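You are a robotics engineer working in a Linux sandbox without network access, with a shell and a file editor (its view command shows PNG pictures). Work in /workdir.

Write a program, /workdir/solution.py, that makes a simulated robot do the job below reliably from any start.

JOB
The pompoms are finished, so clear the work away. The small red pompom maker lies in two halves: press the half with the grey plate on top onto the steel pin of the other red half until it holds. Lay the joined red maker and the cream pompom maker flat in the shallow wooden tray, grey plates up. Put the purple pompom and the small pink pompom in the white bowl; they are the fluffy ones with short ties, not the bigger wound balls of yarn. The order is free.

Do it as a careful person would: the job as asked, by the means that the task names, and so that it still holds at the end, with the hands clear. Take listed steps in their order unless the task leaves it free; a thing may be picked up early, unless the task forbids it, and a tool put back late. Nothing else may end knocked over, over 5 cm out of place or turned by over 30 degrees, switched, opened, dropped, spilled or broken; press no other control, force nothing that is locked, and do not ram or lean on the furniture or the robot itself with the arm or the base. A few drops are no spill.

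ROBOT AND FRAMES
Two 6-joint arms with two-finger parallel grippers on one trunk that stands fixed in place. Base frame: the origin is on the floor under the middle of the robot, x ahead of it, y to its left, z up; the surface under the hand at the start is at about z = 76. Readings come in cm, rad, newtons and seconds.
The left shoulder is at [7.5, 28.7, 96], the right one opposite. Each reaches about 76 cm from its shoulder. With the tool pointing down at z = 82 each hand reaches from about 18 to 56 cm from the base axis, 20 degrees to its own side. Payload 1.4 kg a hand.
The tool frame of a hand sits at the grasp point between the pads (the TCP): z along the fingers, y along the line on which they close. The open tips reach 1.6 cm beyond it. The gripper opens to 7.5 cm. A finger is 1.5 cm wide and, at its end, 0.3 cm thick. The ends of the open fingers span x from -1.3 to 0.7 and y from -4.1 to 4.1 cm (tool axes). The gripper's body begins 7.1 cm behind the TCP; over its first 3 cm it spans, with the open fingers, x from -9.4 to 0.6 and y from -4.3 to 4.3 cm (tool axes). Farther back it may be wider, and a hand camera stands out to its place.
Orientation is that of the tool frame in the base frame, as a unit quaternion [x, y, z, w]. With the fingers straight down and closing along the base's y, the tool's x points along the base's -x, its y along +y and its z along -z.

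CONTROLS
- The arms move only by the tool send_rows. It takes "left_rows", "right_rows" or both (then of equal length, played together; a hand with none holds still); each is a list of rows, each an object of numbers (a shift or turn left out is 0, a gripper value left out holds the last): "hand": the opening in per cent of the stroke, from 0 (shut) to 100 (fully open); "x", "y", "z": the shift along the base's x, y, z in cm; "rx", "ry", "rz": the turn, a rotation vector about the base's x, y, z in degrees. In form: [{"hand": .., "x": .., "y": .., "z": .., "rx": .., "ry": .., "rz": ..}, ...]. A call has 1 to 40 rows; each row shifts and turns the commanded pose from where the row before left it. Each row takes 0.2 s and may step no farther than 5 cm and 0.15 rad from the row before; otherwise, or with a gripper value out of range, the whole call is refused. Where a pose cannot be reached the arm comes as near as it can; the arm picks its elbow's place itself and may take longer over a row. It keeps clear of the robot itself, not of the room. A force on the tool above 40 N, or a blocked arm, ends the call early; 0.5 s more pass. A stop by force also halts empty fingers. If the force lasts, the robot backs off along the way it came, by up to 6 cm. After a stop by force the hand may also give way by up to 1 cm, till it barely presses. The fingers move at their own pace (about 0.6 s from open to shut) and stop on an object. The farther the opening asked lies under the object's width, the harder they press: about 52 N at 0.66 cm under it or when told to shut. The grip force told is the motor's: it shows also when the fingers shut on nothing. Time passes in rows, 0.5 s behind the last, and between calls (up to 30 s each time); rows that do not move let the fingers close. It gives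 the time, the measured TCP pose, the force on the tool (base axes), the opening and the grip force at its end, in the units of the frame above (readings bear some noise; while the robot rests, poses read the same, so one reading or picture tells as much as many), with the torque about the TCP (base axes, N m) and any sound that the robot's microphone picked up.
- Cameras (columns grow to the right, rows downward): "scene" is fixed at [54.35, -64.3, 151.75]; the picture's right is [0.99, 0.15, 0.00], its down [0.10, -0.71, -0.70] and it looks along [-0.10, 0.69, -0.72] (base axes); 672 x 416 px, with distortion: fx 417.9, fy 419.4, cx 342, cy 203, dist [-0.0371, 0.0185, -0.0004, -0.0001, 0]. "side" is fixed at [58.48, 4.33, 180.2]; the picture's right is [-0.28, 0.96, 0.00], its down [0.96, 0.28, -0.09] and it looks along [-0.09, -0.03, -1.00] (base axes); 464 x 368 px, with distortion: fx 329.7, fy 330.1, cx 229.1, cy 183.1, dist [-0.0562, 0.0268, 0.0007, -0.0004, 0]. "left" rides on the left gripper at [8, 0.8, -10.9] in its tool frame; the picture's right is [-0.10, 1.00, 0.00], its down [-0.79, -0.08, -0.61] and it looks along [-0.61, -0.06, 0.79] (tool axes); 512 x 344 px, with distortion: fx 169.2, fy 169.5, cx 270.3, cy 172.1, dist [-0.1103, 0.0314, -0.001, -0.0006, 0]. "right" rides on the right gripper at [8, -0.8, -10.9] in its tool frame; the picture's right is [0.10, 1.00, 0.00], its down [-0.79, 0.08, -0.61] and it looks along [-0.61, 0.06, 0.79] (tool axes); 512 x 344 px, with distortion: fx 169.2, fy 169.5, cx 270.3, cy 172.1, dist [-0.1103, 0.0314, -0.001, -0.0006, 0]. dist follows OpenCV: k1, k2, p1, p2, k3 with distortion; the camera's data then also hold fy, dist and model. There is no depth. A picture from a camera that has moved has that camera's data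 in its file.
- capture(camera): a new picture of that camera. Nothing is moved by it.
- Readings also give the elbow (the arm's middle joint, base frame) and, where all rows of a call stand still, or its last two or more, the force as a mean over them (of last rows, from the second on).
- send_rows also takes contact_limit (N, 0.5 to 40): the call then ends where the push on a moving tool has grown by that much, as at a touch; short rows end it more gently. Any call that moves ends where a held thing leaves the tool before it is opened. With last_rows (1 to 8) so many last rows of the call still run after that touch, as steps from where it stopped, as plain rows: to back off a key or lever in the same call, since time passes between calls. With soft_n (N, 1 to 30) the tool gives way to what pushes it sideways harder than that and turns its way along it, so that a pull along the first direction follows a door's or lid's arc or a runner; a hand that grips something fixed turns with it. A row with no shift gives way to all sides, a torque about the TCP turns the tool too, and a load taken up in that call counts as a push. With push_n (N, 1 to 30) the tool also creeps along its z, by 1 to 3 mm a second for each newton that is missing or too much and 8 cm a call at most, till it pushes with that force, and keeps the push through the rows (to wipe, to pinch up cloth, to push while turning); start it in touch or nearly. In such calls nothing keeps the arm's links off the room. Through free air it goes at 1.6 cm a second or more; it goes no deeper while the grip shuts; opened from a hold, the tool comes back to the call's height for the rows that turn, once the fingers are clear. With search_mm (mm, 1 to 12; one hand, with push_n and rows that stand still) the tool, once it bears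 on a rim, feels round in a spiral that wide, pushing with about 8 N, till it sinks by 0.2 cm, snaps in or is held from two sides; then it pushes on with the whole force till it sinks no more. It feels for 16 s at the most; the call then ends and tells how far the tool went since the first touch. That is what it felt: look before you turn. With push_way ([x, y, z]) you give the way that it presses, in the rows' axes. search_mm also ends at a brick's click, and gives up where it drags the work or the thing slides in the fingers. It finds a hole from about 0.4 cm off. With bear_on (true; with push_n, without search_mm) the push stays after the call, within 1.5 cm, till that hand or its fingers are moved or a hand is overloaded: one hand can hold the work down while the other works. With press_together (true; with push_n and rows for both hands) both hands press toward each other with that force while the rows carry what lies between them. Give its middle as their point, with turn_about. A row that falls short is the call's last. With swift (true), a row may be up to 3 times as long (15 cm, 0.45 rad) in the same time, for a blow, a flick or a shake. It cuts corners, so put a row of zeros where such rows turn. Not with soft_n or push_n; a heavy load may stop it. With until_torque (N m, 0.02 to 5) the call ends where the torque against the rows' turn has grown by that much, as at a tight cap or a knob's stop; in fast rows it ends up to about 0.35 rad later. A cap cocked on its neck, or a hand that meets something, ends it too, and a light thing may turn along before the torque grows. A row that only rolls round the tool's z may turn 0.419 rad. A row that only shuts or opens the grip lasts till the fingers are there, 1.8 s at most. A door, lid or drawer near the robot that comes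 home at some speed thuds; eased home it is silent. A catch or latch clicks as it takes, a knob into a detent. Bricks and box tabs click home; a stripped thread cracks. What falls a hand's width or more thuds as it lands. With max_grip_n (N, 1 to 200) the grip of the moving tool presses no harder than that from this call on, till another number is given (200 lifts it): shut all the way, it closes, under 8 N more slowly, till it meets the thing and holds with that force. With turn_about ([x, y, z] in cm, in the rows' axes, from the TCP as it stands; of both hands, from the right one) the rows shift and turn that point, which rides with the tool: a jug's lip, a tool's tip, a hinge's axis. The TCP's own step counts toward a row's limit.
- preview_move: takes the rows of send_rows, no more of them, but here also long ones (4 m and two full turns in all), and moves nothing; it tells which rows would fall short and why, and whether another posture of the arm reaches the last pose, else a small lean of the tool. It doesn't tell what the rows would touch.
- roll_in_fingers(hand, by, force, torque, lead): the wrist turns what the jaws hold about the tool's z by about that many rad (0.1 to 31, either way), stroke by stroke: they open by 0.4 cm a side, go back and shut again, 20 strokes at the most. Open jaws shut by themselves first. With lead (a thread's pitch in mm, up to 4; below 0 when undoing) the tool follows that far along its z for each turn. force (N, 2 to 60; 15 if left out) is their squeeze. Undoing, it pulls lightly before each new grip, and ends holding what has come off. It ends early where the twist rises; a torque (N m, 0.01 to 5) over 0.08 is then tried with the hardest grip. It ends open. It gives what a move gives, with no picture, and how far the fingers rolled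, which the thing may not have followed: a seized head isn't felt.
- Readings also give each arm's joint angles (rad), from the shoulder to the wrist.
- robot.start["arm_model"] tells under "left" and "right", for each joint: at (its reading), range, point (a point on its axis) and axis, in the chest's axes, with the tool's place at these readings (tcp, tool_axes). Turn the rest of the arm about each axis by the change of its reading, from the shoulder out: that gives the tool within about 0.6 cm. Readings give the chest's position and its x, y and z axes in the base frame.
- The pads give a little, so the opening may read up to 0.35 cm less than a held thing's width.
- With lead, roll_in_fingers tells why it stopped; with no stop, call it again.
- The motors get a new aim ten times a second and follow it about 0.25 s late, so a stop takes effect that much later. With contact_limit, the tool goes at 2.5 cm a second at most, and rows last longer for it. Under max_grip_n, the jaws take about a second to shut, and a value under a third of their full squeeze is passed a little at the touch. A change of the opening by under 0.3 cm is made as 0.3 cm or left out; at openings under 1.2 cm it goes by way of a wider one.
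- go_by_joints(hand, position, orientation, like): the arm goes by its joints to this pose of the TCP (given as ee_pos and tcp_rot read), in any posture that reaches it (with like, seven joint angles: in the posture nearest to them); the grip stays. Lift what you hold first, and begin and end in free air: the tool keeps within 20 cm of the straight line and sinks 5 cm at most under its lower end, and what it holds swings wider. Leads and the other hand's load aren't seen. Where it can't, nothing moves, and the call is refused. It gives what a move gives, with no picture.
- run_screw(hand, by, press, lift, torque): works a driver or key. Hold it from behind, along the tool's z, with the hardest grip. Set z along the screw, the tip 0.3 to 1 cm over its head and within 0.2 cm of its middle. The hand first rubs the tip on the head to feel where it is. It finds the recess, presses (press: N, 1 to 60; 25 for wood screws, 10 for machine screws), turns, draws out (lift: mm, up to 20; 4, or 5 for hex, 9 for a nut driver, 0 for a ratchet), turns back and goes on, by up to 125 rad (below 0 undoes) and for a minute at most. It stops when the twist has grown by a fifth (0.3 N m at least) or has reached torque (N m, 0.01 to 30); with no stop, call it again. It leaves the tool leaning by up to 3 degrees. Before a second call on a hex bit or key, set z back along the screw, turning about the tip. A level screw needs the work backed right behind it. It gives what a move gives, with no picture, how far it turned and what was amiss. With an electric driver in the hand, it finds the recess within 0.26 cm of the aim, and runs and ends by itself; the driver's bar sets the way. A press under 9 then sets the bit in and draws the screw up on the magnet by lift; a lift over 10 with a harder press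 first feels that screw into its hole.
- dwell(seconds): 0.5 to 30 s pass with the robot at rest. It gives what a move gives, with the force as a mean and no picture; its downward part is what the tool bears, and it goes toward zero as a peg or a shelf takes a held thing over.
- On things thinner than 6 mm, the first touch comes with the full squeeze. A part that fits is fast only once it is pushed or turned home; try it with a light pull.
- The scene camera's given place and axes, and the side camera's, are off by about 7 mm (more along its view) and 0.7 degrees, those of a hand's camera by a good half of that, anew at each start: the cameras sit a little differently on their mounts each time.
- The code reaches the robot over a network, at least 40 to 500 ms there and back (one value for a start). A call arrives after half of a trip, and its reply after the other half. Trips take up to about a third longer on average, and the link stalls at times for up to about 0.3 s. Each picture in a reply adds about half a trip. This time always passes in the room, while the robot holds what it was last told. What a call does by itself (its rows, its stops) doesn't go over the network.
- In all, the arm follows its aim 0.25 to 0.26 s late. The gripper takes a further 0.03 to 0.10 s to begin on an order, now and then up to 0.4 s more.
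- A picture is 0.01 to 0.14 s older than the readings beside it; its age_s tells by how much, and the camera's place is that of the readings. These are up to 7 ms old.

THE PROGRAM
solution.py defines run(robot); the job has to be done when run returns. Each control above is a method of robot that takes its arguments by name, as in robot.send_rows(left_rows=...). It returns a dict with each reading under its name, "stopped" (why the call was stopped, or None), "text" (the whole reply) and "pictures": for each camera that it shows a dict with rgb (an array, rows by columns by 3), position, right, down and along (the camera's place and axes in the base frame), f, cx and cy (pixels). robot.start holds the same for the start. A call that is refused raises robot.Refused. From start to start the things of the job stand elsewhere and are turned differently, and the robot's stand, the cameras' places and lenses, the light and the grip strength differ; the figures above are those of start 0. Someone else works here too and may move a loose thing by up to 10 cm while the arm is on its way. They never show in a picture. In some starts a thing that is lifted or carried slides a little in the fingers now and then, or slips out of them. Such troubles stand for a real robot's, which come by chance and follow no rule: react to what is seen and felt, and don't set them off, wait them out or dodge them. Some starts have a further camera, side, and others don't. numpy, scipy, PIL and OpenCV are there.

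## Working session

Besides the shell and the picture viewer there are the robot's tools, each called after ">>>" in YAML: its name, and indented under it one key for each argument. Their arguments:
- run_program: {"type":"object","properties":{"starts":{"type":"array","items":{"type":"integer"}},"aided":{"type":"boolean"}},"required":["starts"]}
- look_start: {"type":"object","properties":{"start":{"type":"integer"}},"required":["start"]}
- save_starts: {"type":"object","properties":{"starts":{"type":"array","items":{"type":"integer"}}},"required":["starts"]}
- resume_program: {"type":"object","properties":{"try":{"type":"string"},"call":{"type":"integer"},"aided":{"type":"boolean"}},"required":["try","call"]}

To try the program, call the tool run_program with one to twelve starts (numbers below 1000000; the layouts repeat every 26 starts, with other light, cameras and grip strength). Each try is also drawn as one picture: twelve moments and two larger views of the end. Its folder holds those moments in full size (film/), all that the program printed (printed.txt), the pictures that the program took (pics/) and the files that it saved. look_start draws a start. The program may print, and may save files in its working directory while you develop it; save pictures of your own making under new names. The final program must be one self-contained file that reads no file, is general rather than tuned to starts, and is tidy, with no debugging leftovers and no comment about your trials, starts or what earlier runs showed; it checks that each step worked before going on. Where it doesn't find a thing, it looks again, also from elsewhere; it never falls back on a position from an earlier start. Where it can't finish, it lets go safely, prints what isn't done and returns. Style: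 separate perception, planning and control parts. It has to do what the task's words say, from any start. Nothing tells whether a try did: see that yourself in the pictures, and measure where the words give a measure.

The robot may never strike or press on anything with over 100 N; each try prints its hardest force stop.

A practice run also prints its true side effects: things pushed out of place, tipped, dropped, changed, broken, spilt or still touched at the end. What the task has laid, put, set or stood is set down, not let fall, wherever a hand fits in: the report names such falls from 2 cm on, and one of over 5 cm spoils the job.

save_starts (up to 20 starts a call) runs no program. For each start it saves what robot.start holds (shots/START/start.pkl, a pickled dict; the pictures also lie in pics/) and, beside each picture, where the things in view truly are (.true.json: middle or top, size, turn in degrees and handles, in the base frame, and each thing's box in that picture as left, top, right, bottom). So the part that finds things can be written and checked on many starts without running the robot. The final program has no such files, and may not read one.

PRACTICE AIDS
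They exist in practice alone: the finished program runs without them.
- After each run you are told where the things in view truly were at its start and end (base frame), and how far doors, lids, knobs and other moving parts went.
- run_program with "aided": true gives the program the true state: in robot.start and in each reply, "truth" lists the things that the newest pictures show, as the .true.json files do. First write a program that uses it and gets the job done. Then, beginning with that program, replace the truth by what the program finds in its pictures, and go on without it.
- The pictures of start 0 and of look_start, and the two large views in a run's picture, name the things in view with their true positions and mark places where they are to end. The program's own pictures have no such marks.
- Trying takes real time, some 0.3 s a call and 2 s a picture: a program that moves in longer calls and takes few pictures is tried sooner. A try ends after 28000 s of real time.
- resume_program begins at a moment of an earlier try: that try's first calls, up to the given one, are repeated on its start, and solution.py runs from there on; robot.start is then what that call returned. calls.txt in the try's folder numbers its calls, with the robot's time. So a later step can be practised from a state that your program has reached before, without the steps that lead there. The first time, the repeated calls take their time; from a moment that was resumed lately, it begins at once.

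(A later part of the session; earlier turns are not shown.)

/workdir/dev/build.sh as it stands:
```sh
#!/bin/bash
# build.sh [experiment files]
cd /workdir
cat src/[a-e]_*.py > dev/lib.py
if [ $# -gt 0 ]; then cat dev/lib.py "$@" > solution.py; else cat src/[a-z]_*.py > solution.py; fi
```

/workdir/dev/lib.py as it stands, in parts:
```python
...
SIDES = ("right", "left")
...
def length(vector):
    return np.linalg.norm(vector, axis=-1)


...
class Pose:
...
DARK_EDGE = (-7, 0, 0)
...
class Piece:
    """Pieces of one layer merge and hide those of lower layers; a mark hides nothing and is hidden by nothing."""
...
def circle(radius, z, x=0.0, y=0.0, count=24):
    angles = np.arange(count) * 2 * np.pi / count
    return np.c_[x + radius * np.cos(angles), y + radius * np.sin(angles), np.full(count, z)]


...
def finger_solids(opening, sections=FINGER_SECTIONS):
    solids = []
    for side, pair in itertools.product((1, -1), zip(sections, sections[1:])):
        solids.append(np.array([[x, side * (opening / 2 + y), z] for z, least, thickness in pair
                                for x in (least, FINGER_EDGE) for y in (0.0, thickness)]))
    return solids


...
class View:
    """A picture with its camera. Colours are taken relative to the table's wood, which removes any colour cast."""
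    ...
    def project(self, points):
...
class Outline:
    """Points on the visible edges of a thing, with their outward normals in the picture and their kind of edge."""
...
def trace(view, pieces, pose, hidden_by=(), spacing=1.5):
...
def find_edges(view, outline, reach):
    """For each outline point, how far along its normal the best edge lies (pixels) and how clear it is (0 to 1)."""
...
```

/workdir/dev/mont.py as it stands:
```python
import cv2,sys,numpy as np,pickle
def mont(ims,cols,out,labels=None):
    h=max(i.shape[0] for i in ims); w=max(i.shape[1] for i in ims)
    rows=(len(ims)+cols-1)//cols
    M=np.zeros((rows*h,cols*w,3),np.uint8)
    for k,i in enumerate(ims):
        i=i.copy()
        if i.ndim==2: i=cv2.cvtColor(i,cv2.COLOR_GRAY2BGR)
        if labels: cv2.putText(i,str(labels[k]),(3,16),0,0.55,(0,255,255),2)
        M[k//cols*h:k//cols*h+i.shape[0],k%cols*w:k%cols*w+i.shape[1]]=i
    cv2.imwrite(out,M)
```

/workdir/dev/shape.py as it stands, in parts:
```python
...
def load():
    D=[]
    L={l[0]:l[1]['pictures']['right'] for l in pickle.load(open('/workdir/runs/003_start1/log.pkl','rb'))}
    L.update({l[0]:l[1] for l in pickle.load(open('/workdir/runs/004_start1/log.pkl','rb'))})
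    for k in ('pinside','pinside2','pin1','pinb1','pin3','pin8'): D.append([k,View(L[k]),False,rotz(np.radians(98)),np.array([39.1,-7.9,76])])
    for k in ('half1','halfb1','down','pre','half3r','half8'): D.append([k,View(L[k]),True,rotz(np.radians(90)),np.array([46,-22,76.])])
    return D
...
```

View /workdir/start0/pics/000_scene.png

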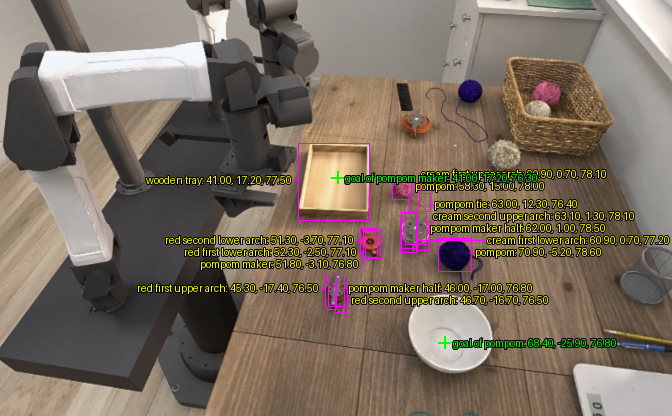

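```bash
cd /workdir; cat > /tmp/a.py <<'E'
import pickle,sys,cv2
sys.path.insert(0,'dev')
from mont import mont
for r in ['003_start1','004_start1','006_start3','007_start3']:
    L=pickle.load(open(f'runs/{r}/log.pkl','rb'))
    print(r,[x[0] for x in L])
L=pickle.load(open('runs/006_start3/log.pkl','rb'))
mont([x[1]['rgb'][...,::-1] for x in L],3,'v/m.png',[x[0] for x in L])
print(L[0][2]['text'])
print(L[0][3])
E
python /tmp/a.py; cat dev/fing.py; cat dev/shape.py dev/eng0.py | head -150
```

```text
003_start1 ['over', 'half8', 'half8r', 'half3r', 'pin8', 'pin3', 'pinside', 'pinside2']
004_start1 ['pin1', 'pinb1', 'half1', 'halfb1', 'pre', 'down', 'grip', 'lift', 'high', 'l1', 'l2', 'sc']
006_start3 ['pre', 'grip', 'lift', 'high', 'hover', 'hover', 'hover', 'hover', 'pressed', 'pulled']
007_start3 ['far', 'side', 'front', 'frontshut', 'sideshut', 'own', 'own50']
time_s: 4.6
left_ee_pos: [24.95, 10.79, 101.96]
left_tcp_rot: [0.002, 1.0, -0.005, -0.001]
left_contact_force: [0.7, 0.0, 0.4]
left_torque: [0.01, -0.02, -0.01]
left_grip_width: 7.5
left_grip_force: 0.0
left_joint angles: [0.684, 0.12, 0.0, 1.539, 1.477, 1.56, 0.681]
left_elbow: [9.99, 26.71, 122.21]
right_ee_pos: [41.25, -21.8, 80.44]
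right_tcp_rot: [-0.706, 0.708, -0.001, 0.005]
right_contact_force: [0.8, -0.1, 2.1]
right_torque: [-0.05, 0.06, -0.06]
right_grip_width: 7.5
right_grip_force: 0.1
right_joint angles: [0.342, 0.564, 0.0, 1.827, 0.74, 1.567, -1.225]
right_elbow: [21.21, -24.61, 118.3]
right joints allow a turn about the tool's z of: [3.491, -0.698]
chest position: [0.0, -0.01, 96.0]
chest axes: [[1.0, 0.0, 0.0], [0.0, 1.0, 0.0], [0.0, 0.0, 1.0]]
[{'name': 'pompom maker', 'centre': [43.0, -10.3, 76.8], 'size': [7.6, 3.3, 1.6], 'yaw': 144.0, 'tilt': 0, 'foot_top_z': [76.0, 77.6]}, {'name': 'wooden tray', 'top': [32.8, 19.9, 76.3], 'size': [24.4, 15.4], 'yaw': -49.0}, {'name': 'pompom', 'centre': [65.9, -10.2, 78.6], 'corners': [[68.9, -9.3, 78.6], [65.0, -6.9, 78.8], [62.6, -9.4, 79.1], [67.2, -13.2, 77.9]], 'top_z': 81.6}, {'name': 'bowl', 'top': [68.4, -27.8, 76.8], 'size': [5.4, 5.4], 'yaw': 179.0}, {'name': 'pompom', 'centre': [53.3, 10.0, 78.0], 'corners': [[55.2, 11.5, 77.5], [52.3, 12.1, 78.0], [51.1, 9.1, 77.5], [54.3, 7.7, 78.0]], 'top_z': 80.0}, {'name': 'pompom maker half', 'centre': [41.0, -22.0, 76.8], 'size': [7.6, 3.3, 1.6], 'yaw': -90.0, 'tilt': 0, 'foot_top_z': [76.0, 77.6]}, {'name': 'red second upper arch', 'centre': [41.7, -21.7, 76.5], 'handles': [[43.0, -23.2, 76.5]], 'moves': 'turns', 'axis': [0.0, 0.0, 1.0], 'pivot': [41.0, -18.8, 76.5], 'now': 0.0, 'shut_open': [0.0, 180.0]}, {'name': 'red first upper arch', 'centre': [40.3, -22.4, 76.5], 'handles': [[39.0, -20.9, 76.5]], 'moves': 'turns', 'axis': [0.0, 0.0, 1.0], 'pivot': [41.0, -25.3, 76.5], 'now': 0.0, 'shut_open': [0.0, 180.0]}, {'name': 'red second lower arch', 'centre': [42.9, -11.1, 77.1], 'handles': [[40.9, -11.3, 77.1]], 'moves': 'turns', 'axis': [0.0, 0.0, 1.0], 'pivot': [45.6, -12.2, 77.1], 'now': 0.0, 'shut_open':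 [0.0, 180.0]}, {'name': 'red first lower arch', 'centre': [43.1, -9.6, 77.1], 'handles': [[45.1, -9.4, 77.1]], 'moves': 'turns', 'axis': [0.0, 0.0, 1.0], 'pivot': [40.4, -8.4, 77.1], 'now': 0.0, 'shut_open': [0.0, 180.0]}, {'name': 'cream first upper arch', 'centre': [55.9, -4.3, 78.1], 'handles': [[54.1, -2.4, 78.1]], 'moves': 'turns', 'axis': [0.0, 0.0, 1.0], 'pivot': [57.0, -8.3, 78.1], 'now': 0.0, 'shut_open': [0.0, 180.0]}, {'name': 'cream first lower arch', 'centre': [55.9, -4.3, 77.2], 'handles': [[54.1, -2.4, 77.1]], 'moves': 'turns', 'axis': [0.0, 0.0, 1.0], 'pivot': [57.0, -8.3, 77.1], 'now': 0.0, 'shut_open': [0.0, 180.0]}, {'name': 'pompom maker half', 'centre': [57.0, -4.0, 78.5], 'size': [9.6, 4.8, 1.6], 'yaw': -90.0, 'tilt': 0, 'foot_top_z': [77.7, 79.3]}, {'name': 'cream second upper arch', 'centre': [58.1, -3.7, 78.1], 'handles': [[59.9, -5.7, 78.1]], 'moves': 'turns', 'axis': [0.0, 0.0, 1.0], 'pivot': [57.0, 0.2, 78.1], 'now': 0.0, 'shut_open': [0.0, 180.0]}, {'name': 'cream second lower arch', 'centre': [58.1, -3.7, 77.2], 'handles': [[59.9, -5.7, 77.1]], 'moves': 'turns', 'axis': [0.0, 0.0, 1.0], 'pivot': [57.0, 0.2, 77.1], 'now': 0.0, 'shut_open': [0.0, 180.0]}, {'name': 'wooden tray', 'centre': [32.8, 19.9, 77.5], 'size': [26.0, 17.0, 3.0], 'yaw': -49.0, 'tilt': 0, 'foot_top_z': [76.0, 79.0]}]
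import sys,pickle; sys.path.insert(0,'/workdir/dev')
from eng0 import *; from mont import mont
ims=[]
for s in range(4):
    st=pickle.load(open(f'shots/{s}/start.pkl','rb'))
    for side in ('left','right'):
        v=View(st['pictures'][side]); p=np.array(st[side+'_ee_pos']);R=Rot.from_quat(st[side+'_tcp_rot']).as_matrix()
        Z=5; x0,y0=195,130
        im=cv2.resize(v.rgb[y0:y0+85,x0:x0+150,::-1],None,fx=Z,fy=Z,interpolation=cv2.INTER_CUBIC)
        im=(255*(im/255.)**0.7).astype(np.uint8)
        for sg in (1,-1):
            for q in [(0.6,0,1.6),(-0.4,0,1.6),(0.6,0.3,1.6),(0.6,0,0),(0.6,0.8,0),(-1.7,0,0),(-4,0,-2),(0.6,1.5,-2),(0.6,0,-2)]:
                u=(v.project(p+R@[q[0],sg*(3.75+q[1]),q[2]])-[x0,y0]+.5)*Z
                cv2.circle(im,tuple(u.astype(int)),2,(0,255,0),-1)
        ims.append(im)
mont(ims[:4],2,'v/a.png')
import sys,pickle,glob; sys.path.insert(0,'/workdir/dev')
from eng0 import *; from mont import mont
from scipy.optimize import least_squares
P0=dict(R=2.25,zl=0.8,zu=1.1,rt=1.55,sq=0.707,wall=0.25,wz0=0.3,wz1=1.5,hr=0.5,hz0=0.25,hz1=1.6,tx=4.4,ty=0.65,tz0=0.7,tz1=1.5,disc=1.65,dz=0.15,dz0=0.03,bar=0.55,bz=0.25,hole=0.24,holer=1.15,holea=0.66,eye=0.88,eyez=1.4,riv=0.22,bias=0.0,rivz=1.6)
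def model(p,up):
    g=lambda k:p[k]
    ring=lathe([(g('R'),g('zl')),(g('R'),g('zu'))]+[(g('rt')+(g('R')-g('rt'))*np.cos(a)**(g('sq')/.707),g('zu')+(1.6-g('zu'))*np.sin(a)**(g('sq')/.707)) for a in (.3,.6,.9,1.2,1.5)],n=64)
    w=g('wall')
    red=[ring]+both(prism([(2,-w),(2,w),(3.1,-w),(3.1,w)],g('wz0'),g('wz1')))+both(lathe([(g('hr'),g('hz0')),(g('hr'),g('hz1'))],3.25))+both(prism([(3.6,.35),(3.6,.5),(g('tx'),g('ty')-.07),(g('tx'),g('ty')+.07)],g('tz0'),g('tz1')))
    b=[(g('bar'),0),(g('bar'),g('bz'))]
    grey=[lathe([(g('disc'),g('dz0')),(g('disc'),g('dz'))],n=48),np.vstack([lathe(b,3.25),lathe(b,-3.25)])]
    if up:
        holes=[circle(g('hole'),g('dz0'),g('holer')*np.cos(a),g('holer')*np.sin(a)) for s in (1,-1) for a in s*np.pi/2+np.array([-1,0,1])*g('holea')]
        riv=both(circle(g('riv'),-0.03,3.25))
        L=[('red',x) for x in red]+[('grey',x) for x in grey]+[('hole',x) for x in holes]+[('riv',x) for x in riv]
        return [(k,x*[1,1,-1]+[0,0,1.6]) for k,x in L]
    return [('red',x) for x in red]+[('eye',circle(g('eye'),g('eyez'),n=32))]+[('pinriv',x) for x in both(circle(g('riv'),g('rivz'),3.25))]
MIX=dict(red=(0,1,0),eye=(0,-1,0),pinriv=(0,-1,0),greyred=(0,-1,0),grey=(0,0,1),hole=(-1,0,0),riv=(1,0,0))
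def corr(v,R,t,M,reach):
    H,S=samples(v,R,t,[x for _,x in M]); rows=[]
    for k,((kind,X),(i,j,f,n)) in enumerate(zip(M,S)):
        uv=v.project((X[i]*(1-f[:,None])+X[j]*f[:,None])@R.T+t)
        def dist(kd): 
            d=[outside(H[m],uv) for m in range(len(M)) if m!=k and M[m][0]==kd]
            return np.min(d,0) if d else np.full(len(uv),99.)
        dr,dg=dist('red'),dist('grey'); ok=(uv>3).all(1)&(uv[:,0]<v.w-3)&(uv[:,1]<v.h-3)
        mix=np.tile(MIX[kind],(len(uv),1)).astype(float)
        if kind=='red': ok&=(dr>0.7)&(dg>2)
        if kind=='grey': ok&=(dg>1)&((dr<-1.5)|(dr>1.5)); mix[dr<0]=(0,-.5,1)
        if not ok.any(): continue
        s,g=edges(v,uv[ok],n[ok],mix[ok],reach)
        rows.append((k,i[ok],j[ok],f[ok],n[ok],uv[ok]+s[:,None]*n[ok],np.minimum(g/0.12,1)))
    return rows
def resid(v,R,t,M,rows,bias=0):
    return np.concatenate([w*(((v.project((M[k][1][i]*(1-f[:,None])+M[k][1][j]*f[:,None])@R.T+t)-e)*n).sum(1)+(bias if M[k][0]=='red' else 0)) for k,i,j,f,n,e,w in rows])
def fit(v,R,t,M,reaches=(8,6,4,3,2,2),bias=0):
    R0,t0=R,t
    for k,re in enumerate(reaches):
        rows=corr(v,R,t,M,re); pw=10 if re>4 else 0.5
        f=lambda x:np.r_[resid(v,rotv(x[:3])@R,t+x[3:],M,rows,bias),pw*10*(rotv(x[:3])@R)[:2,2],pw*(t[2]+x[5]-t0[2])]
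        x=least_squares(f,np.zeros(6),loss='soft_l1',f_scale=re/4,max_nfev=6).x; R=rotv(x[:3])@R; t=t+x[3:]
    return R,t,resid(v,R,t,M,rows,bias)
def draw(v,R,t,M,Z=None,n=440):
    uv=v.project(np.vstack([x for _,x in M])@R.T+t); c=(uv.min(0)+uv.max(0))/2; Z=n/(np.ptp(uv,axis=0).max()+10)
    A=np.array([[Z,0,n/2-Z*c[0]],[0,Z,n/2-Z*c[1]]]); im=cv2.warpAffine(v.rgb[...,::-1].copy(),A,(n,n),flags=cv2.INTER_CUBIC)
    for k,i,j,f,nn,e,w in corr(v,R,t,M,2):
        q=v.project((M[k][1][i]*(1-f[:,None])+M[k][1][j]*f[:,None])@R.T+t)
        for a,b,ww in zip(q,e,w):
            cv2.circle(im,tuple(np.round(A@np.r_[a,1]).astype(int)),1,(0,255,0),-1)
            if ww>.5: cv2.circle(im,tuple(np.round(A@np.r_[b,1]).astype(int)),0,(255,255,0),-1)
    return im[::-1,::-1]
def load():
    D=[]
    L={l[0]:l[1]['pictures']['right'] for l in pickle.load(open('/workdir/runs/003_start1/log.pkl','rb'))}
    L.update({l[0]:l[1] for l in pickle.load(open('/workdir/runs/004_start1/log.pkl','rb'))})
    for k in ('pinside','pinside2','pin1','pinb1','pin3','pin8'): D.append([k,View(L[k]),False,rotz(np.radians(98)),np.array([39.1,-7.9,76])])
    for k in ('half1','halfb1','down','pre','half3r','half8'): D.append([k,View(L[k]),True,rotz(np.radians(90)),np.array([46,-22,76.])])
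    return D
if __name__=='__main__':
    D=load(); p=dict(P0)
    for d in D:
        v=d[1]; M=model(p,d[2])
        c=v.project(d[4]+[0,0,1]); yy,xx=np.nonzero(v.ch[...,1]>0.25); m=np.hypot(xx-c[0],yy-c[1])<v.K[0,0]*3.2/np.linalg.norm(d[4]-v.pos)*1.2
        if not d[2]: d[4]=v.on_plane(np.array([xx[m].mean(),yy[m].mean()]),77.1)-[0,0,1.1]
        d[3],d[4],r=fit(v,d[3],d[4],M)
    keys=list(p)
    for it in range(4):
        C=[corr(d[1],d[3],d[4],model(p,d[2]),2.5) for d in D]
        def f(x):
            q={k:p[k]+x[i] for i,k in enumerate(keys)}; MM={u:model(q,u) for u in (True,False)}; y=x[len(keys):].reshape(-1,6)
            return np.concatenate([resid(d[1],rotv(z[:3])@d[3],d[4]+z[3:],MM[d[2]],c,q['bias']) for d,c,z in zip(D,C,y)]+[[(q[k]-P0[k])*5 for k in keys]])
        x=least_squares(f,np.zeros(len(keys)+6*len(D)),loss='soft_l1',f_scale=0.3,max_nfev=5).x
        p={k:p[k]+x[i] for i,k in enumerate(keys)}
        for d,z in zip(D,x[len(keys):].reshape(-1,6)): d[3]=rotv(z[:3])@d[3]; d[4]=d[4]+z[3:]
    print({k:round(float(x),3) for k,x in p.items()})
    for d in D:
        r=resid(d[1],d[3],d[4],model(p,d[2]),corr(d[1],d[3],d[4],model(p,d[2]),2),p['bias'])
        print(d[0],d[4].round(2),np.degrees(d[3][:2,2]).round(2),np.degrees(np.arctan2(d[3][1,0],d[3][0,0])).round(1),np.median(np.abs(r)).round(2),r.std().round(2))
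    mont([draw(d[1],d[3],d[4],model(p,d[2])) for d in [D[i] for i in (1,2,4,6,7,8)]],3,'/workdir/v/a.png')
    pickle.dump(p,open('/workdir/dev/shape.pkl','wb'))
import numpy as np, cv2
from scipy.spatial.transform import Rotation as Rot
TABLE_Z=76.0
def rotv(v): return cv2.Rodrigues(np.asarray(v,float))[0]
def rotz(a): return rotv([0,0,a])
class View:
    def __init__(s,p):
        s.pos=np.array(p['position'],float)
        u,_,vt=np.linalg.svd(np.array([p['right'],p['down'],p['along']],float).T); s.R=u@vt
        s.K=np.array([[p['f'],0,p['cx']],[0,p.get('fy',p['f']),p['cy']],[0,0,1.]]); s.dist=np.array(p.get('dist',np.zeros(5)),float)
        s.rgb=p['rgb']; s.h,s.w=s.rgb.shape[:2]
        g=np.stack(np.meshgrid(np.arange(2,s.w,5.),np.arange(2,s.h,5.)),-1).reshape(-1,2)
        c=s.rgb[g[:,1].astype(int),g[:,0].astype(int)].astype(float)+1
        d=s.rays(g); P=s.on_plane(g,TABLE_Z)
        ok=(d[:,2]<0)&(P[:,0]>25)&(P[:,0]<80)&(np.abs(P[:,1])<45)&(c[:,0]>1.12*c[:,2])&(c.max(1)<245)&(c.mean(1)>55)
        c=c[ok]
        wood=np.median(c/c.mean(1,keepdims=True),0)*np.median(c.mean(1)); s.wood=wood
        n=(s.rgb/wood).astype(np.float32)
        s.ch=np.dstack([n.mean(2),n[...,0]-n[...,1],n[...,2]-n[...,0]])
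    def project(s,P):
        Pc=(np.asarray(P,float)-s.pos)@s.R
        z=np.maximum(Pc[...,2],1e-3); x=Pc[...,0]/z; y=Pc[...,1]/z
        k1,k2,p1,p2,k3=s.dist; r2=x*x+y*y; g=1+r2*(k1+r2*(k2+r2*k3))
        return np.stack([s.K[0,0]*(x*g+2*p1*x*y+p2*(r2+2*x*x))+s.K[0,2],s.K[1,1]*(y*g+p1*(r2+2*y*y)+2*p2*x*y)+s.K[1,2]],-1)
    def rays(s,uv):
        uv=np.asarray(uv,float); n=cv2.undistortPointsIter(uv.reshape(-1,1,2),s.K,s.dist,None,None,(3,30,1e-9)).reshape(-1,2)
        return (np.c_[n,np.ones(len(n))]@s.R.T).reshape(uv.shape[:-1]+(3,))
    def on_plane(s,uv,z):
        d=s.rays(uv); return s.pos+d*((z-s.pos[2])/d[...,2])[...,None]
    def sample(s,uv):
        uv=uv.astype(np.float32)
        return cv2.remap(s.ch,uv[...,0],uv[...,1],cv2.INTER_CUBIC,borderMode=cv2.BORDER_REPLICATE)

def circle(r,z,x=0,y=0,n=24):
    a=np.arange(n)*2*np.pi/n
    return np.c_[x+r*np.cos(a),y+r*np.sin(a),np.full(n,z)]
def lathe(profile,x=0,y=0,n=24): return np.vstack([circle(r,z,x,y,n) for r,z in profile])
def prism(xy,z0,z1): return np.array([[x,y,z] for x,y in xy for z in (z0,z1)],float)
def both(p): return [p,p*[-1,-1,1]]

def hull(uv):
    i=cv2.convexHull(uv.astype(np.float32),returnPoints=False).ravel()
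    a=uv[i]; e=np.roll(a,-1,0)-a; L=np.linalg.norm(e,axis=1)+1e-9
    n=np.c_[e[:,1],-e[:,0]]/L[:,None]
    return i,L,n,(n*a).sum(1)
def outside(h,uv): return (uv@h[2].T-h[3]).max(1)

def samples(view,R,t,pieces,spacing=1.5):
    H=[hull(view.project(p@R.T+t)) for p in pieces]; out=[]
    for k,(i,L,n,_) in enumerate(H):
        c=np.r_[0,np.cumsum(L)]; m=max(6,int(c[-1]/spacing)); s=(np.arange(m)+.5)*c[-1]/m
        e=np.searchsorted(c,s)-1; f=(s-c[e])/L[e]
        out.append((i[e],np.roll(i,-1)[e],f,n[e]))
    return H,out

def edges(view,uv,n,mix,reach):
    s=np.arange(-reach-1.5,reach+1.51,0.5)
    prof=np.einsum('nsc,nc->ns',view.sample(uv[:,None]+s[None,:,None]*n[:,None]),mix)
    g=prof[:,:-2]-prof[:,2:]; s=s[1:-1]
    k=2+np.argmax((g*np.exp(-0.5*(s/reach)**2))[:,2:-2],1); r=np.arange(len(uv))
    w=np.maximum(np.stack([g[r,k+d] for d in (-2,-1,0,1,2)],1)-0.35*g[r,k][:,None],0)+1e-9
    return s[k]+w@np.array([-1,-.5,0,.5,1])/w.sum(1),np.maximum(g[r,k],0)
```

View /workdir/v/m.png

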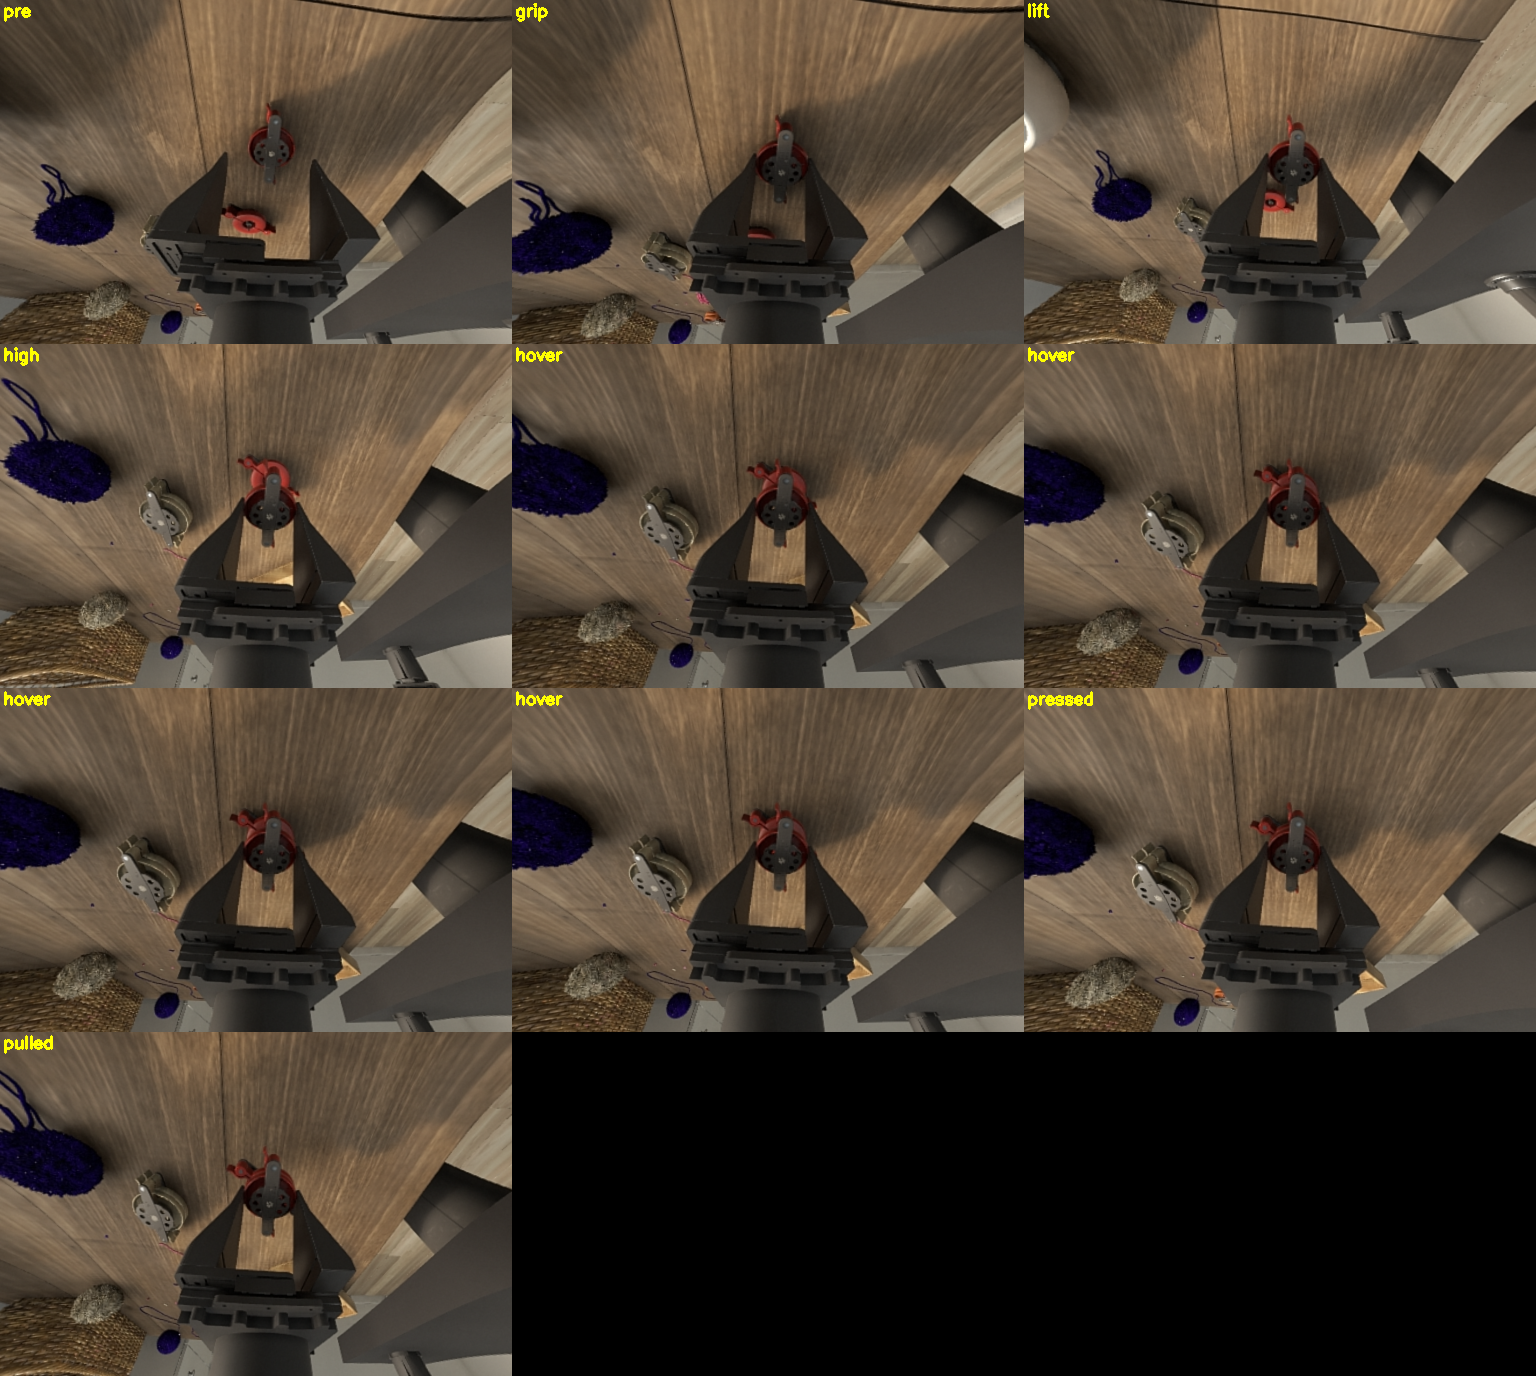

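```bash
cd /workdir; cat > dev/f1.py <<'E'
import sys,pickle; sys.path.insert(0,'/workdir/dev')
from lib import *; from mont import mont
ims=[]
for s in (0,5,9):
    st=pickle.load(open(f'shots/{s}/start.pkl','rb'))
    for side in ('left','right'):
        ims.append(st['pictures'][side]['rgb'][...,::-1])
mont(ims,3,'v/m.png')
st=pickle.load(open(f'shots/0/start.pkl','rb'))
for k,v in st['arm_model']['right'].items(): print(k,v)
print(st.keys()); print({k:v for k,v in st['pictures']['right'].items() if k!='rgb'})
L=pickle.load(open('runs/006_start3/log.pkl','rb'))
ims=[]
for l in L[:2]:
    tool=Pose(Rotation.from_quat(l[2]['right_tcp_rot']).as_matrix(),np.array(l[2]['right_ee_pos'])); w=l[2]['right_grip_width']
    v=View(l[1],tool,w); Z=4; x0,y0=140,110
    im=cv2.resize(v.rgb[y0:y0+190,x0:x0+250,::-1],None,fx=Z,fy=Z,interpolation=cv2.INTER_CUBIC); im=(255*(im/255.)**0.6).astype(np.uint8)
    o=trace(v.__class__(l[1]),[Piece(s,0,DARK_EDGE) for s in finger_solids(w)],tool)
    for u in o.pixels: cv2.circle(im,tuple(((u-[x0,y0]+.5)*Z).astype(int)),1,(0,255,0),-1)
    ims.append(im)
mont(ims,2,'v/a.png')
E
dev/build.sh; python dev/f1.py
```

```text
at [0.46426, 0.14486, 0.0, 1.51355, 1.48283, 1.56277, 0.45815]
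range [[-2.58309, 3.01942], [-1.53589, 2.05949], [0.0, 0.0], [0.03491, 3.05433], [-1.53589, 1.53589], [0.03491, 3.10669], [-2.05949, 2.05949]]
point [[6.0, -30.0, -4.09], [7.79, -29.1, 0.0], [7.79, -29.1, 0.0], [11.2, -27.39, 26.12], [33.49, -16.23, 29.95], [37.02, -14.46, 22.56], [33.48, -16.21, 19.02]]
axis [[0.0, 0.0, 1.0], [-0.4477, 0.8942, 0.0], [0.0, 0.0, 0.0], [-0.4477, 0.8942, 0.0], [-0.4477, 0.8942, 0.0], [-0.8942, -0.4477, -0.0003], [-0.0034, 0.0074, -1.0]]
slides [False, False, False, False, False, False, False]
tcp [29.04, -16.14, 5.94]
tool_axes [[-1.0, -0.0061, 0.0033], [-0.0061, 1.0, 0.0074], [-0.0034, 0.0074, -1.0]]
dict_keys(['stopped', 'text', 'time_s', 'left_ee_pos', 'left_tcp_rot', 'left_contact_force', 'left_torque', 'left_grip_width', 'left_grip_force', 'left_joint angles', 'left_elbow', 'right_ee_pos', 'right_tcp_rot', 'right_contact_force', 'right_torque', 'right_grip_width', 'right_grip_force', 'right_joint angles', 'right_elbow', 'chest position', 'chest axes', 'pictures', 'arm_model'])
{'position': array([ 21.01, -17.09, 112.88]), 'right': array([-0.1041,  0.9945,  0.0065]), 'down': array([0.7884, 0.0785, 0.6101]), 'along': array([ 0.6062,  0.0686, -0.7922]), 'f': 169.2, 'cx': 270.3, 'cy': 172.1, 'fy': 169.5, 'dist': array([-0.1103,  0.0314, -0.001 , -0.0006,  0.    ]), 'model': 'radial', 'age_s': 0.121}
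```

View /workdir/v/a.png

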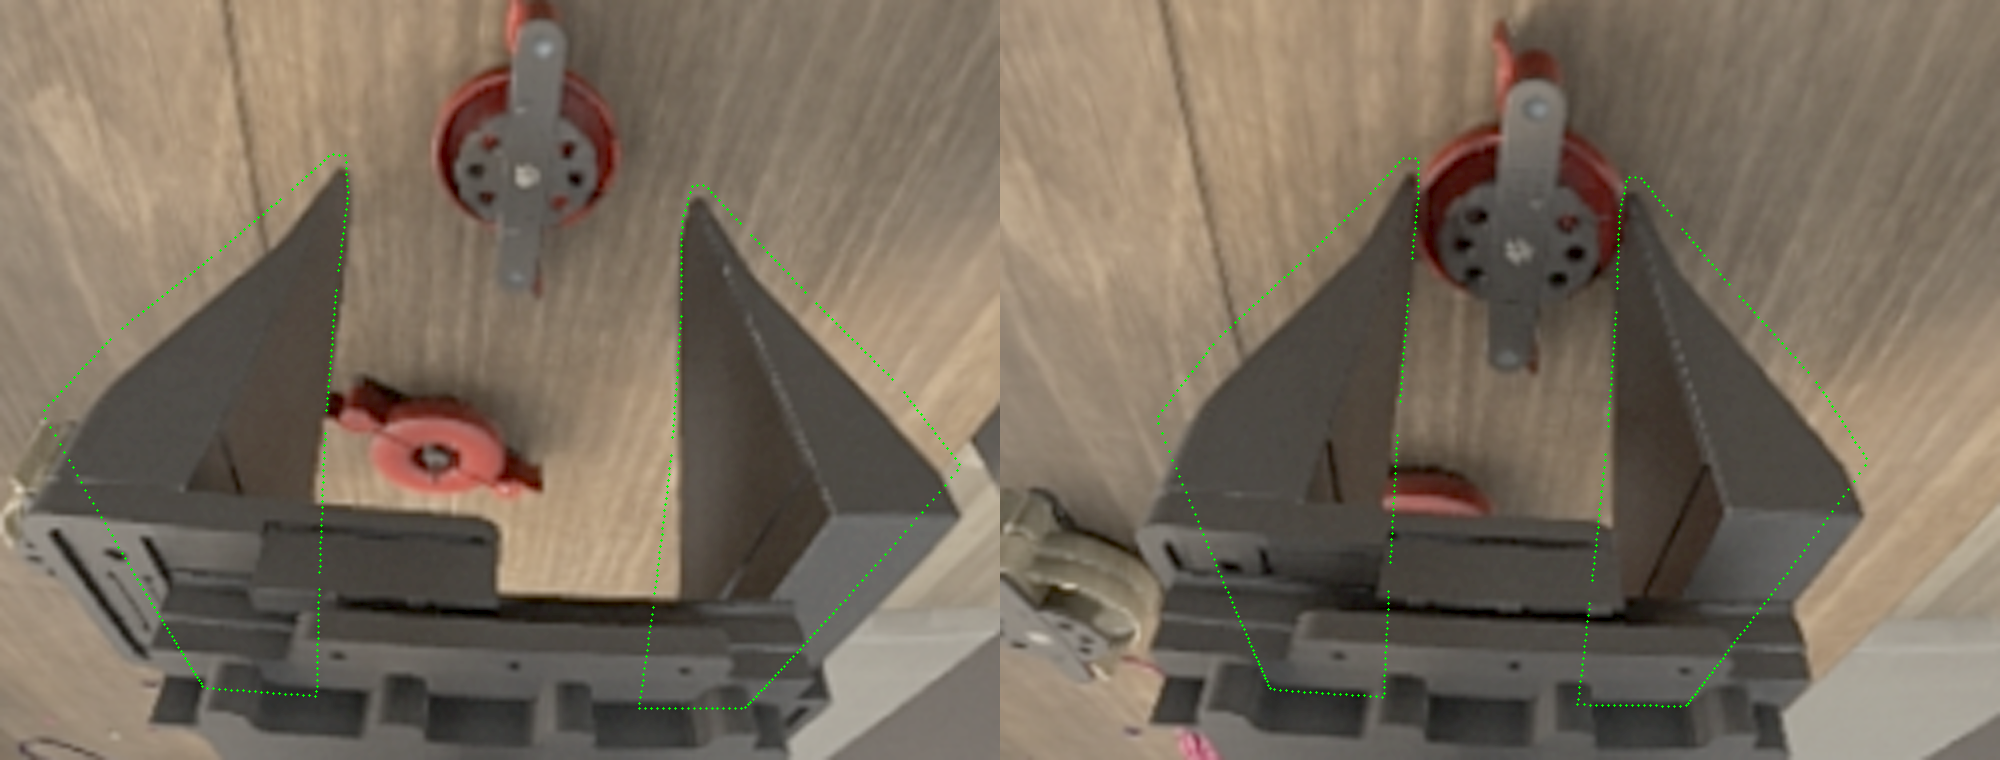

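View /workdir/v/m.png

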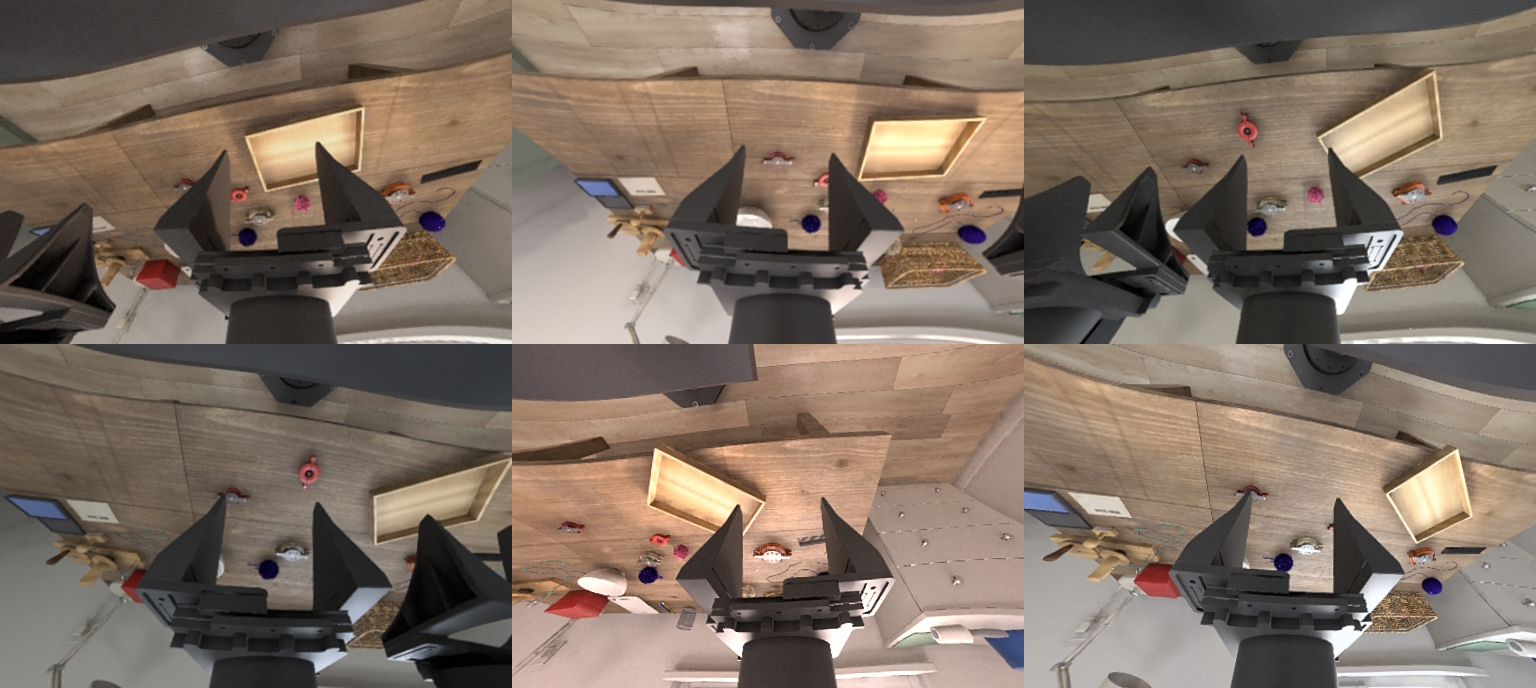

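```bash
cd /workdir; cat > dev/f2.py <<'E'
import sys,pickle; sys.path.insert(0,'/workdir/dev')
from lib import *; from mont import mont
from scipy.optimize import least_squares
cv2.setNumThreads(1)
Z=[1.5,0.8,0,-1,-2,-3,-4]
least=np.array([-0.35,-1.0,-1.7,-2.7,-3.9,-5.3,-7.0]); thick=np.array([0.12,0.3,0.5,0.8,1.2,1.7,2.1])
def pieces(l,t,w): return [Piece(s,0,(-4,0,0)) for s in finger_solids(w,list(zip(Z,l,t)))]
D=[]
for s in range(40):
    st=pickle.load(open(f'shots/{s}/start.pkl','rb'))
    for side in SIDES:
        tool=Pose(Rotation.from_quat(st[side+'_tcp_rot']).as_matrix(),np.array(st[side+'_ee_pos']))
        v=View(st['pictures'][side]); v.rgb=None
        D.append([v,tool,st[side+'_grip_width'],np.zeros(3),s,side])
def curves(l,t,w):
    P=[]
    for sg in (1,-1):
        P.append(np.c_[np.full(7,.6),sg*(w/2+t),Z]); P.append(np.c_[l,np.full(7,sg*w/2),Z])
    return P
f=np.linspace(0.1,0.9,6)[None,:,None]
def pts(l,t,w): return np.vstack([(c[:-1,None]*(1-f)+c[1:,None]*f).reshape(-1,3)[:(36 if k%2==0 else 24)] for k,c in enumerate(curves(l,t,w))])
def tang(l,t,w): return np.vstack([np.repeat(c[1:]-c[:-1],6,0)[:(36 if k%2==0 else 24)]*(1,-1,-1,1)[k] for k,c in enumerate(curves(l,t,w))])
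def corr(d,l,t,reach):
    v,tool,w,m=d[:4]; P=pts(l,t,w)+m; u=v.project(tool(P)); e=v.project(tool(P+0.01*tang(l,t,w)))-u; n=e[:,::-1]*[1,-1]/length(e)[:,None]
    mid=v.project(tool(np.array([0,w/2+0.5,-2.])+m))
    if (n[10]@(u[10]-mid))<0: n=-n
    off,cl=find_edges(v,Outline(P,u,n,np.tile([-4.,0,0],(len(u),1)),1),reach)
    return u+off[:,None]*n,n,cl
def res(d,l,t,m,c): return c[2]*((d[0].project(d[1](pts(l,t,d[2])+m))-c[0])*c[1]).sum(1)
for it,reach in enumerate((10,7,4,3,2,2,2)):
    C=[corr(d,least,thick,reach) for d in D]
    for d,c in zip(D,C): d[3]=least_squares(lambda m:np.r_[res(d,least,thick,m,c),m/0.4],d[3],loss='soft_l1',f_scale=reach/5).x
    M=np.array([d[3] for d in D]); mean=np.median(M,0); print(mean.round(2),M.std(0).round(2))
    for d in D: d[3]=d[3]-mean
    x=least_squares(lambda x:np.concatenate([res(d,x[:7],x[7:],d[3],c) for d,c in zip(D,C)]+[x-np.r_[least,thick]]),np.r_[least,thick],loss='soft_l1',f_scale=reach/5,max_nfev=5).x
    least,thick=x[:7],x[7:]
print(least.round(2),thick.round(2))
R=[np.median(np.abs(res(d,least,thick,d[3],corr(d,least,thick,2)))) for d in D]
print(np.percentile(R,[10,50,90,100]).round(2)); print(M.round(2)[:12]); print(np.abs(M).max(0))
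ims=[]
for d in D[:6]:
    st=pickle.load(open(f'shots/{d[4]}/start.pkl','rb')); Zm=4; x0,y0=170,125
    im=cv2.resize(st['pictures'][d[5]]['rgb'][y0:y0+110,x0:x0+200,::-1],None,fx=Zm,fy=Zm,interpolation=cv2.INTER_CUBIC); im=(255*(im/255.)**0.6).astype(np.uint8)
    for u in d[0].project(d[1](pts(least,thick,d[2])+d[3])): cv2.circle(im,tuple(((u-[x0,y0]+.5)*Zm).astype(int)),1,(0,255,0),-1)
    for sg in(1,-1): cv2.circle(im,tuple(((d[0].project(d[1](np.array([.6,sg*3.75,1.6])+d[3]))-[x0,y0]+.5)*Zm).astype(int)),2,(0,0,255),-1)
    ims.append(im)
mont(ims,2,'v/a.png')
E
time python dev/f2.py
```

```text
[-0.06 -0.05 -0.03] [0.36 0.25 0.34]
[ 0.01 -0.06 -0.04] [0.37 0.25 0.36]
[ 0.02 -0.06 -0.06] [0.37 0.25 0.36]
[ 0.03 -0.06 -0.07] [0.37 0.25 0.36]
[ 0.03 -0.06 -0.08] [0.38 0.25 0.36]
[ 0.03 -0.06 -0.08] [0.37 0.25 0.36]
[ 0.03 -0.06 -0.09] [0.37 0.25 0.36]
[-0.7  -1.39 -2.05 -2.71 -3.39 -5.3  -7.  ] [0.24 0.37 0.51 0.68 1.08 1.5  1.93]
[0.45 0.55 0.64 0.68]
[[ 0.37  0.42 -0.02]
 [ 0.68 -0.02 -0.05]
 [ 0.04 -0.12  0.05]
 [ 0.36 -0.17 -0.55]
 [-0.64  0.03  0.31]
 [-0.18 -0.23 -0.09]
 [-0.25 -0.04 -0.14]
 [ 0.9  -0.32  0.03]
 [ 0.22 -0.03 -0.42]
 [ 0.25  0.17 -0.01]
 [ 0.19 -0.05 -0.73]
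 [-0.15 -0.75  0.28]]
[0.89997702 0.74768116 1.0053551 ]
real	0m9.337s
user	0m10.559s
sys	0m0.380s
```

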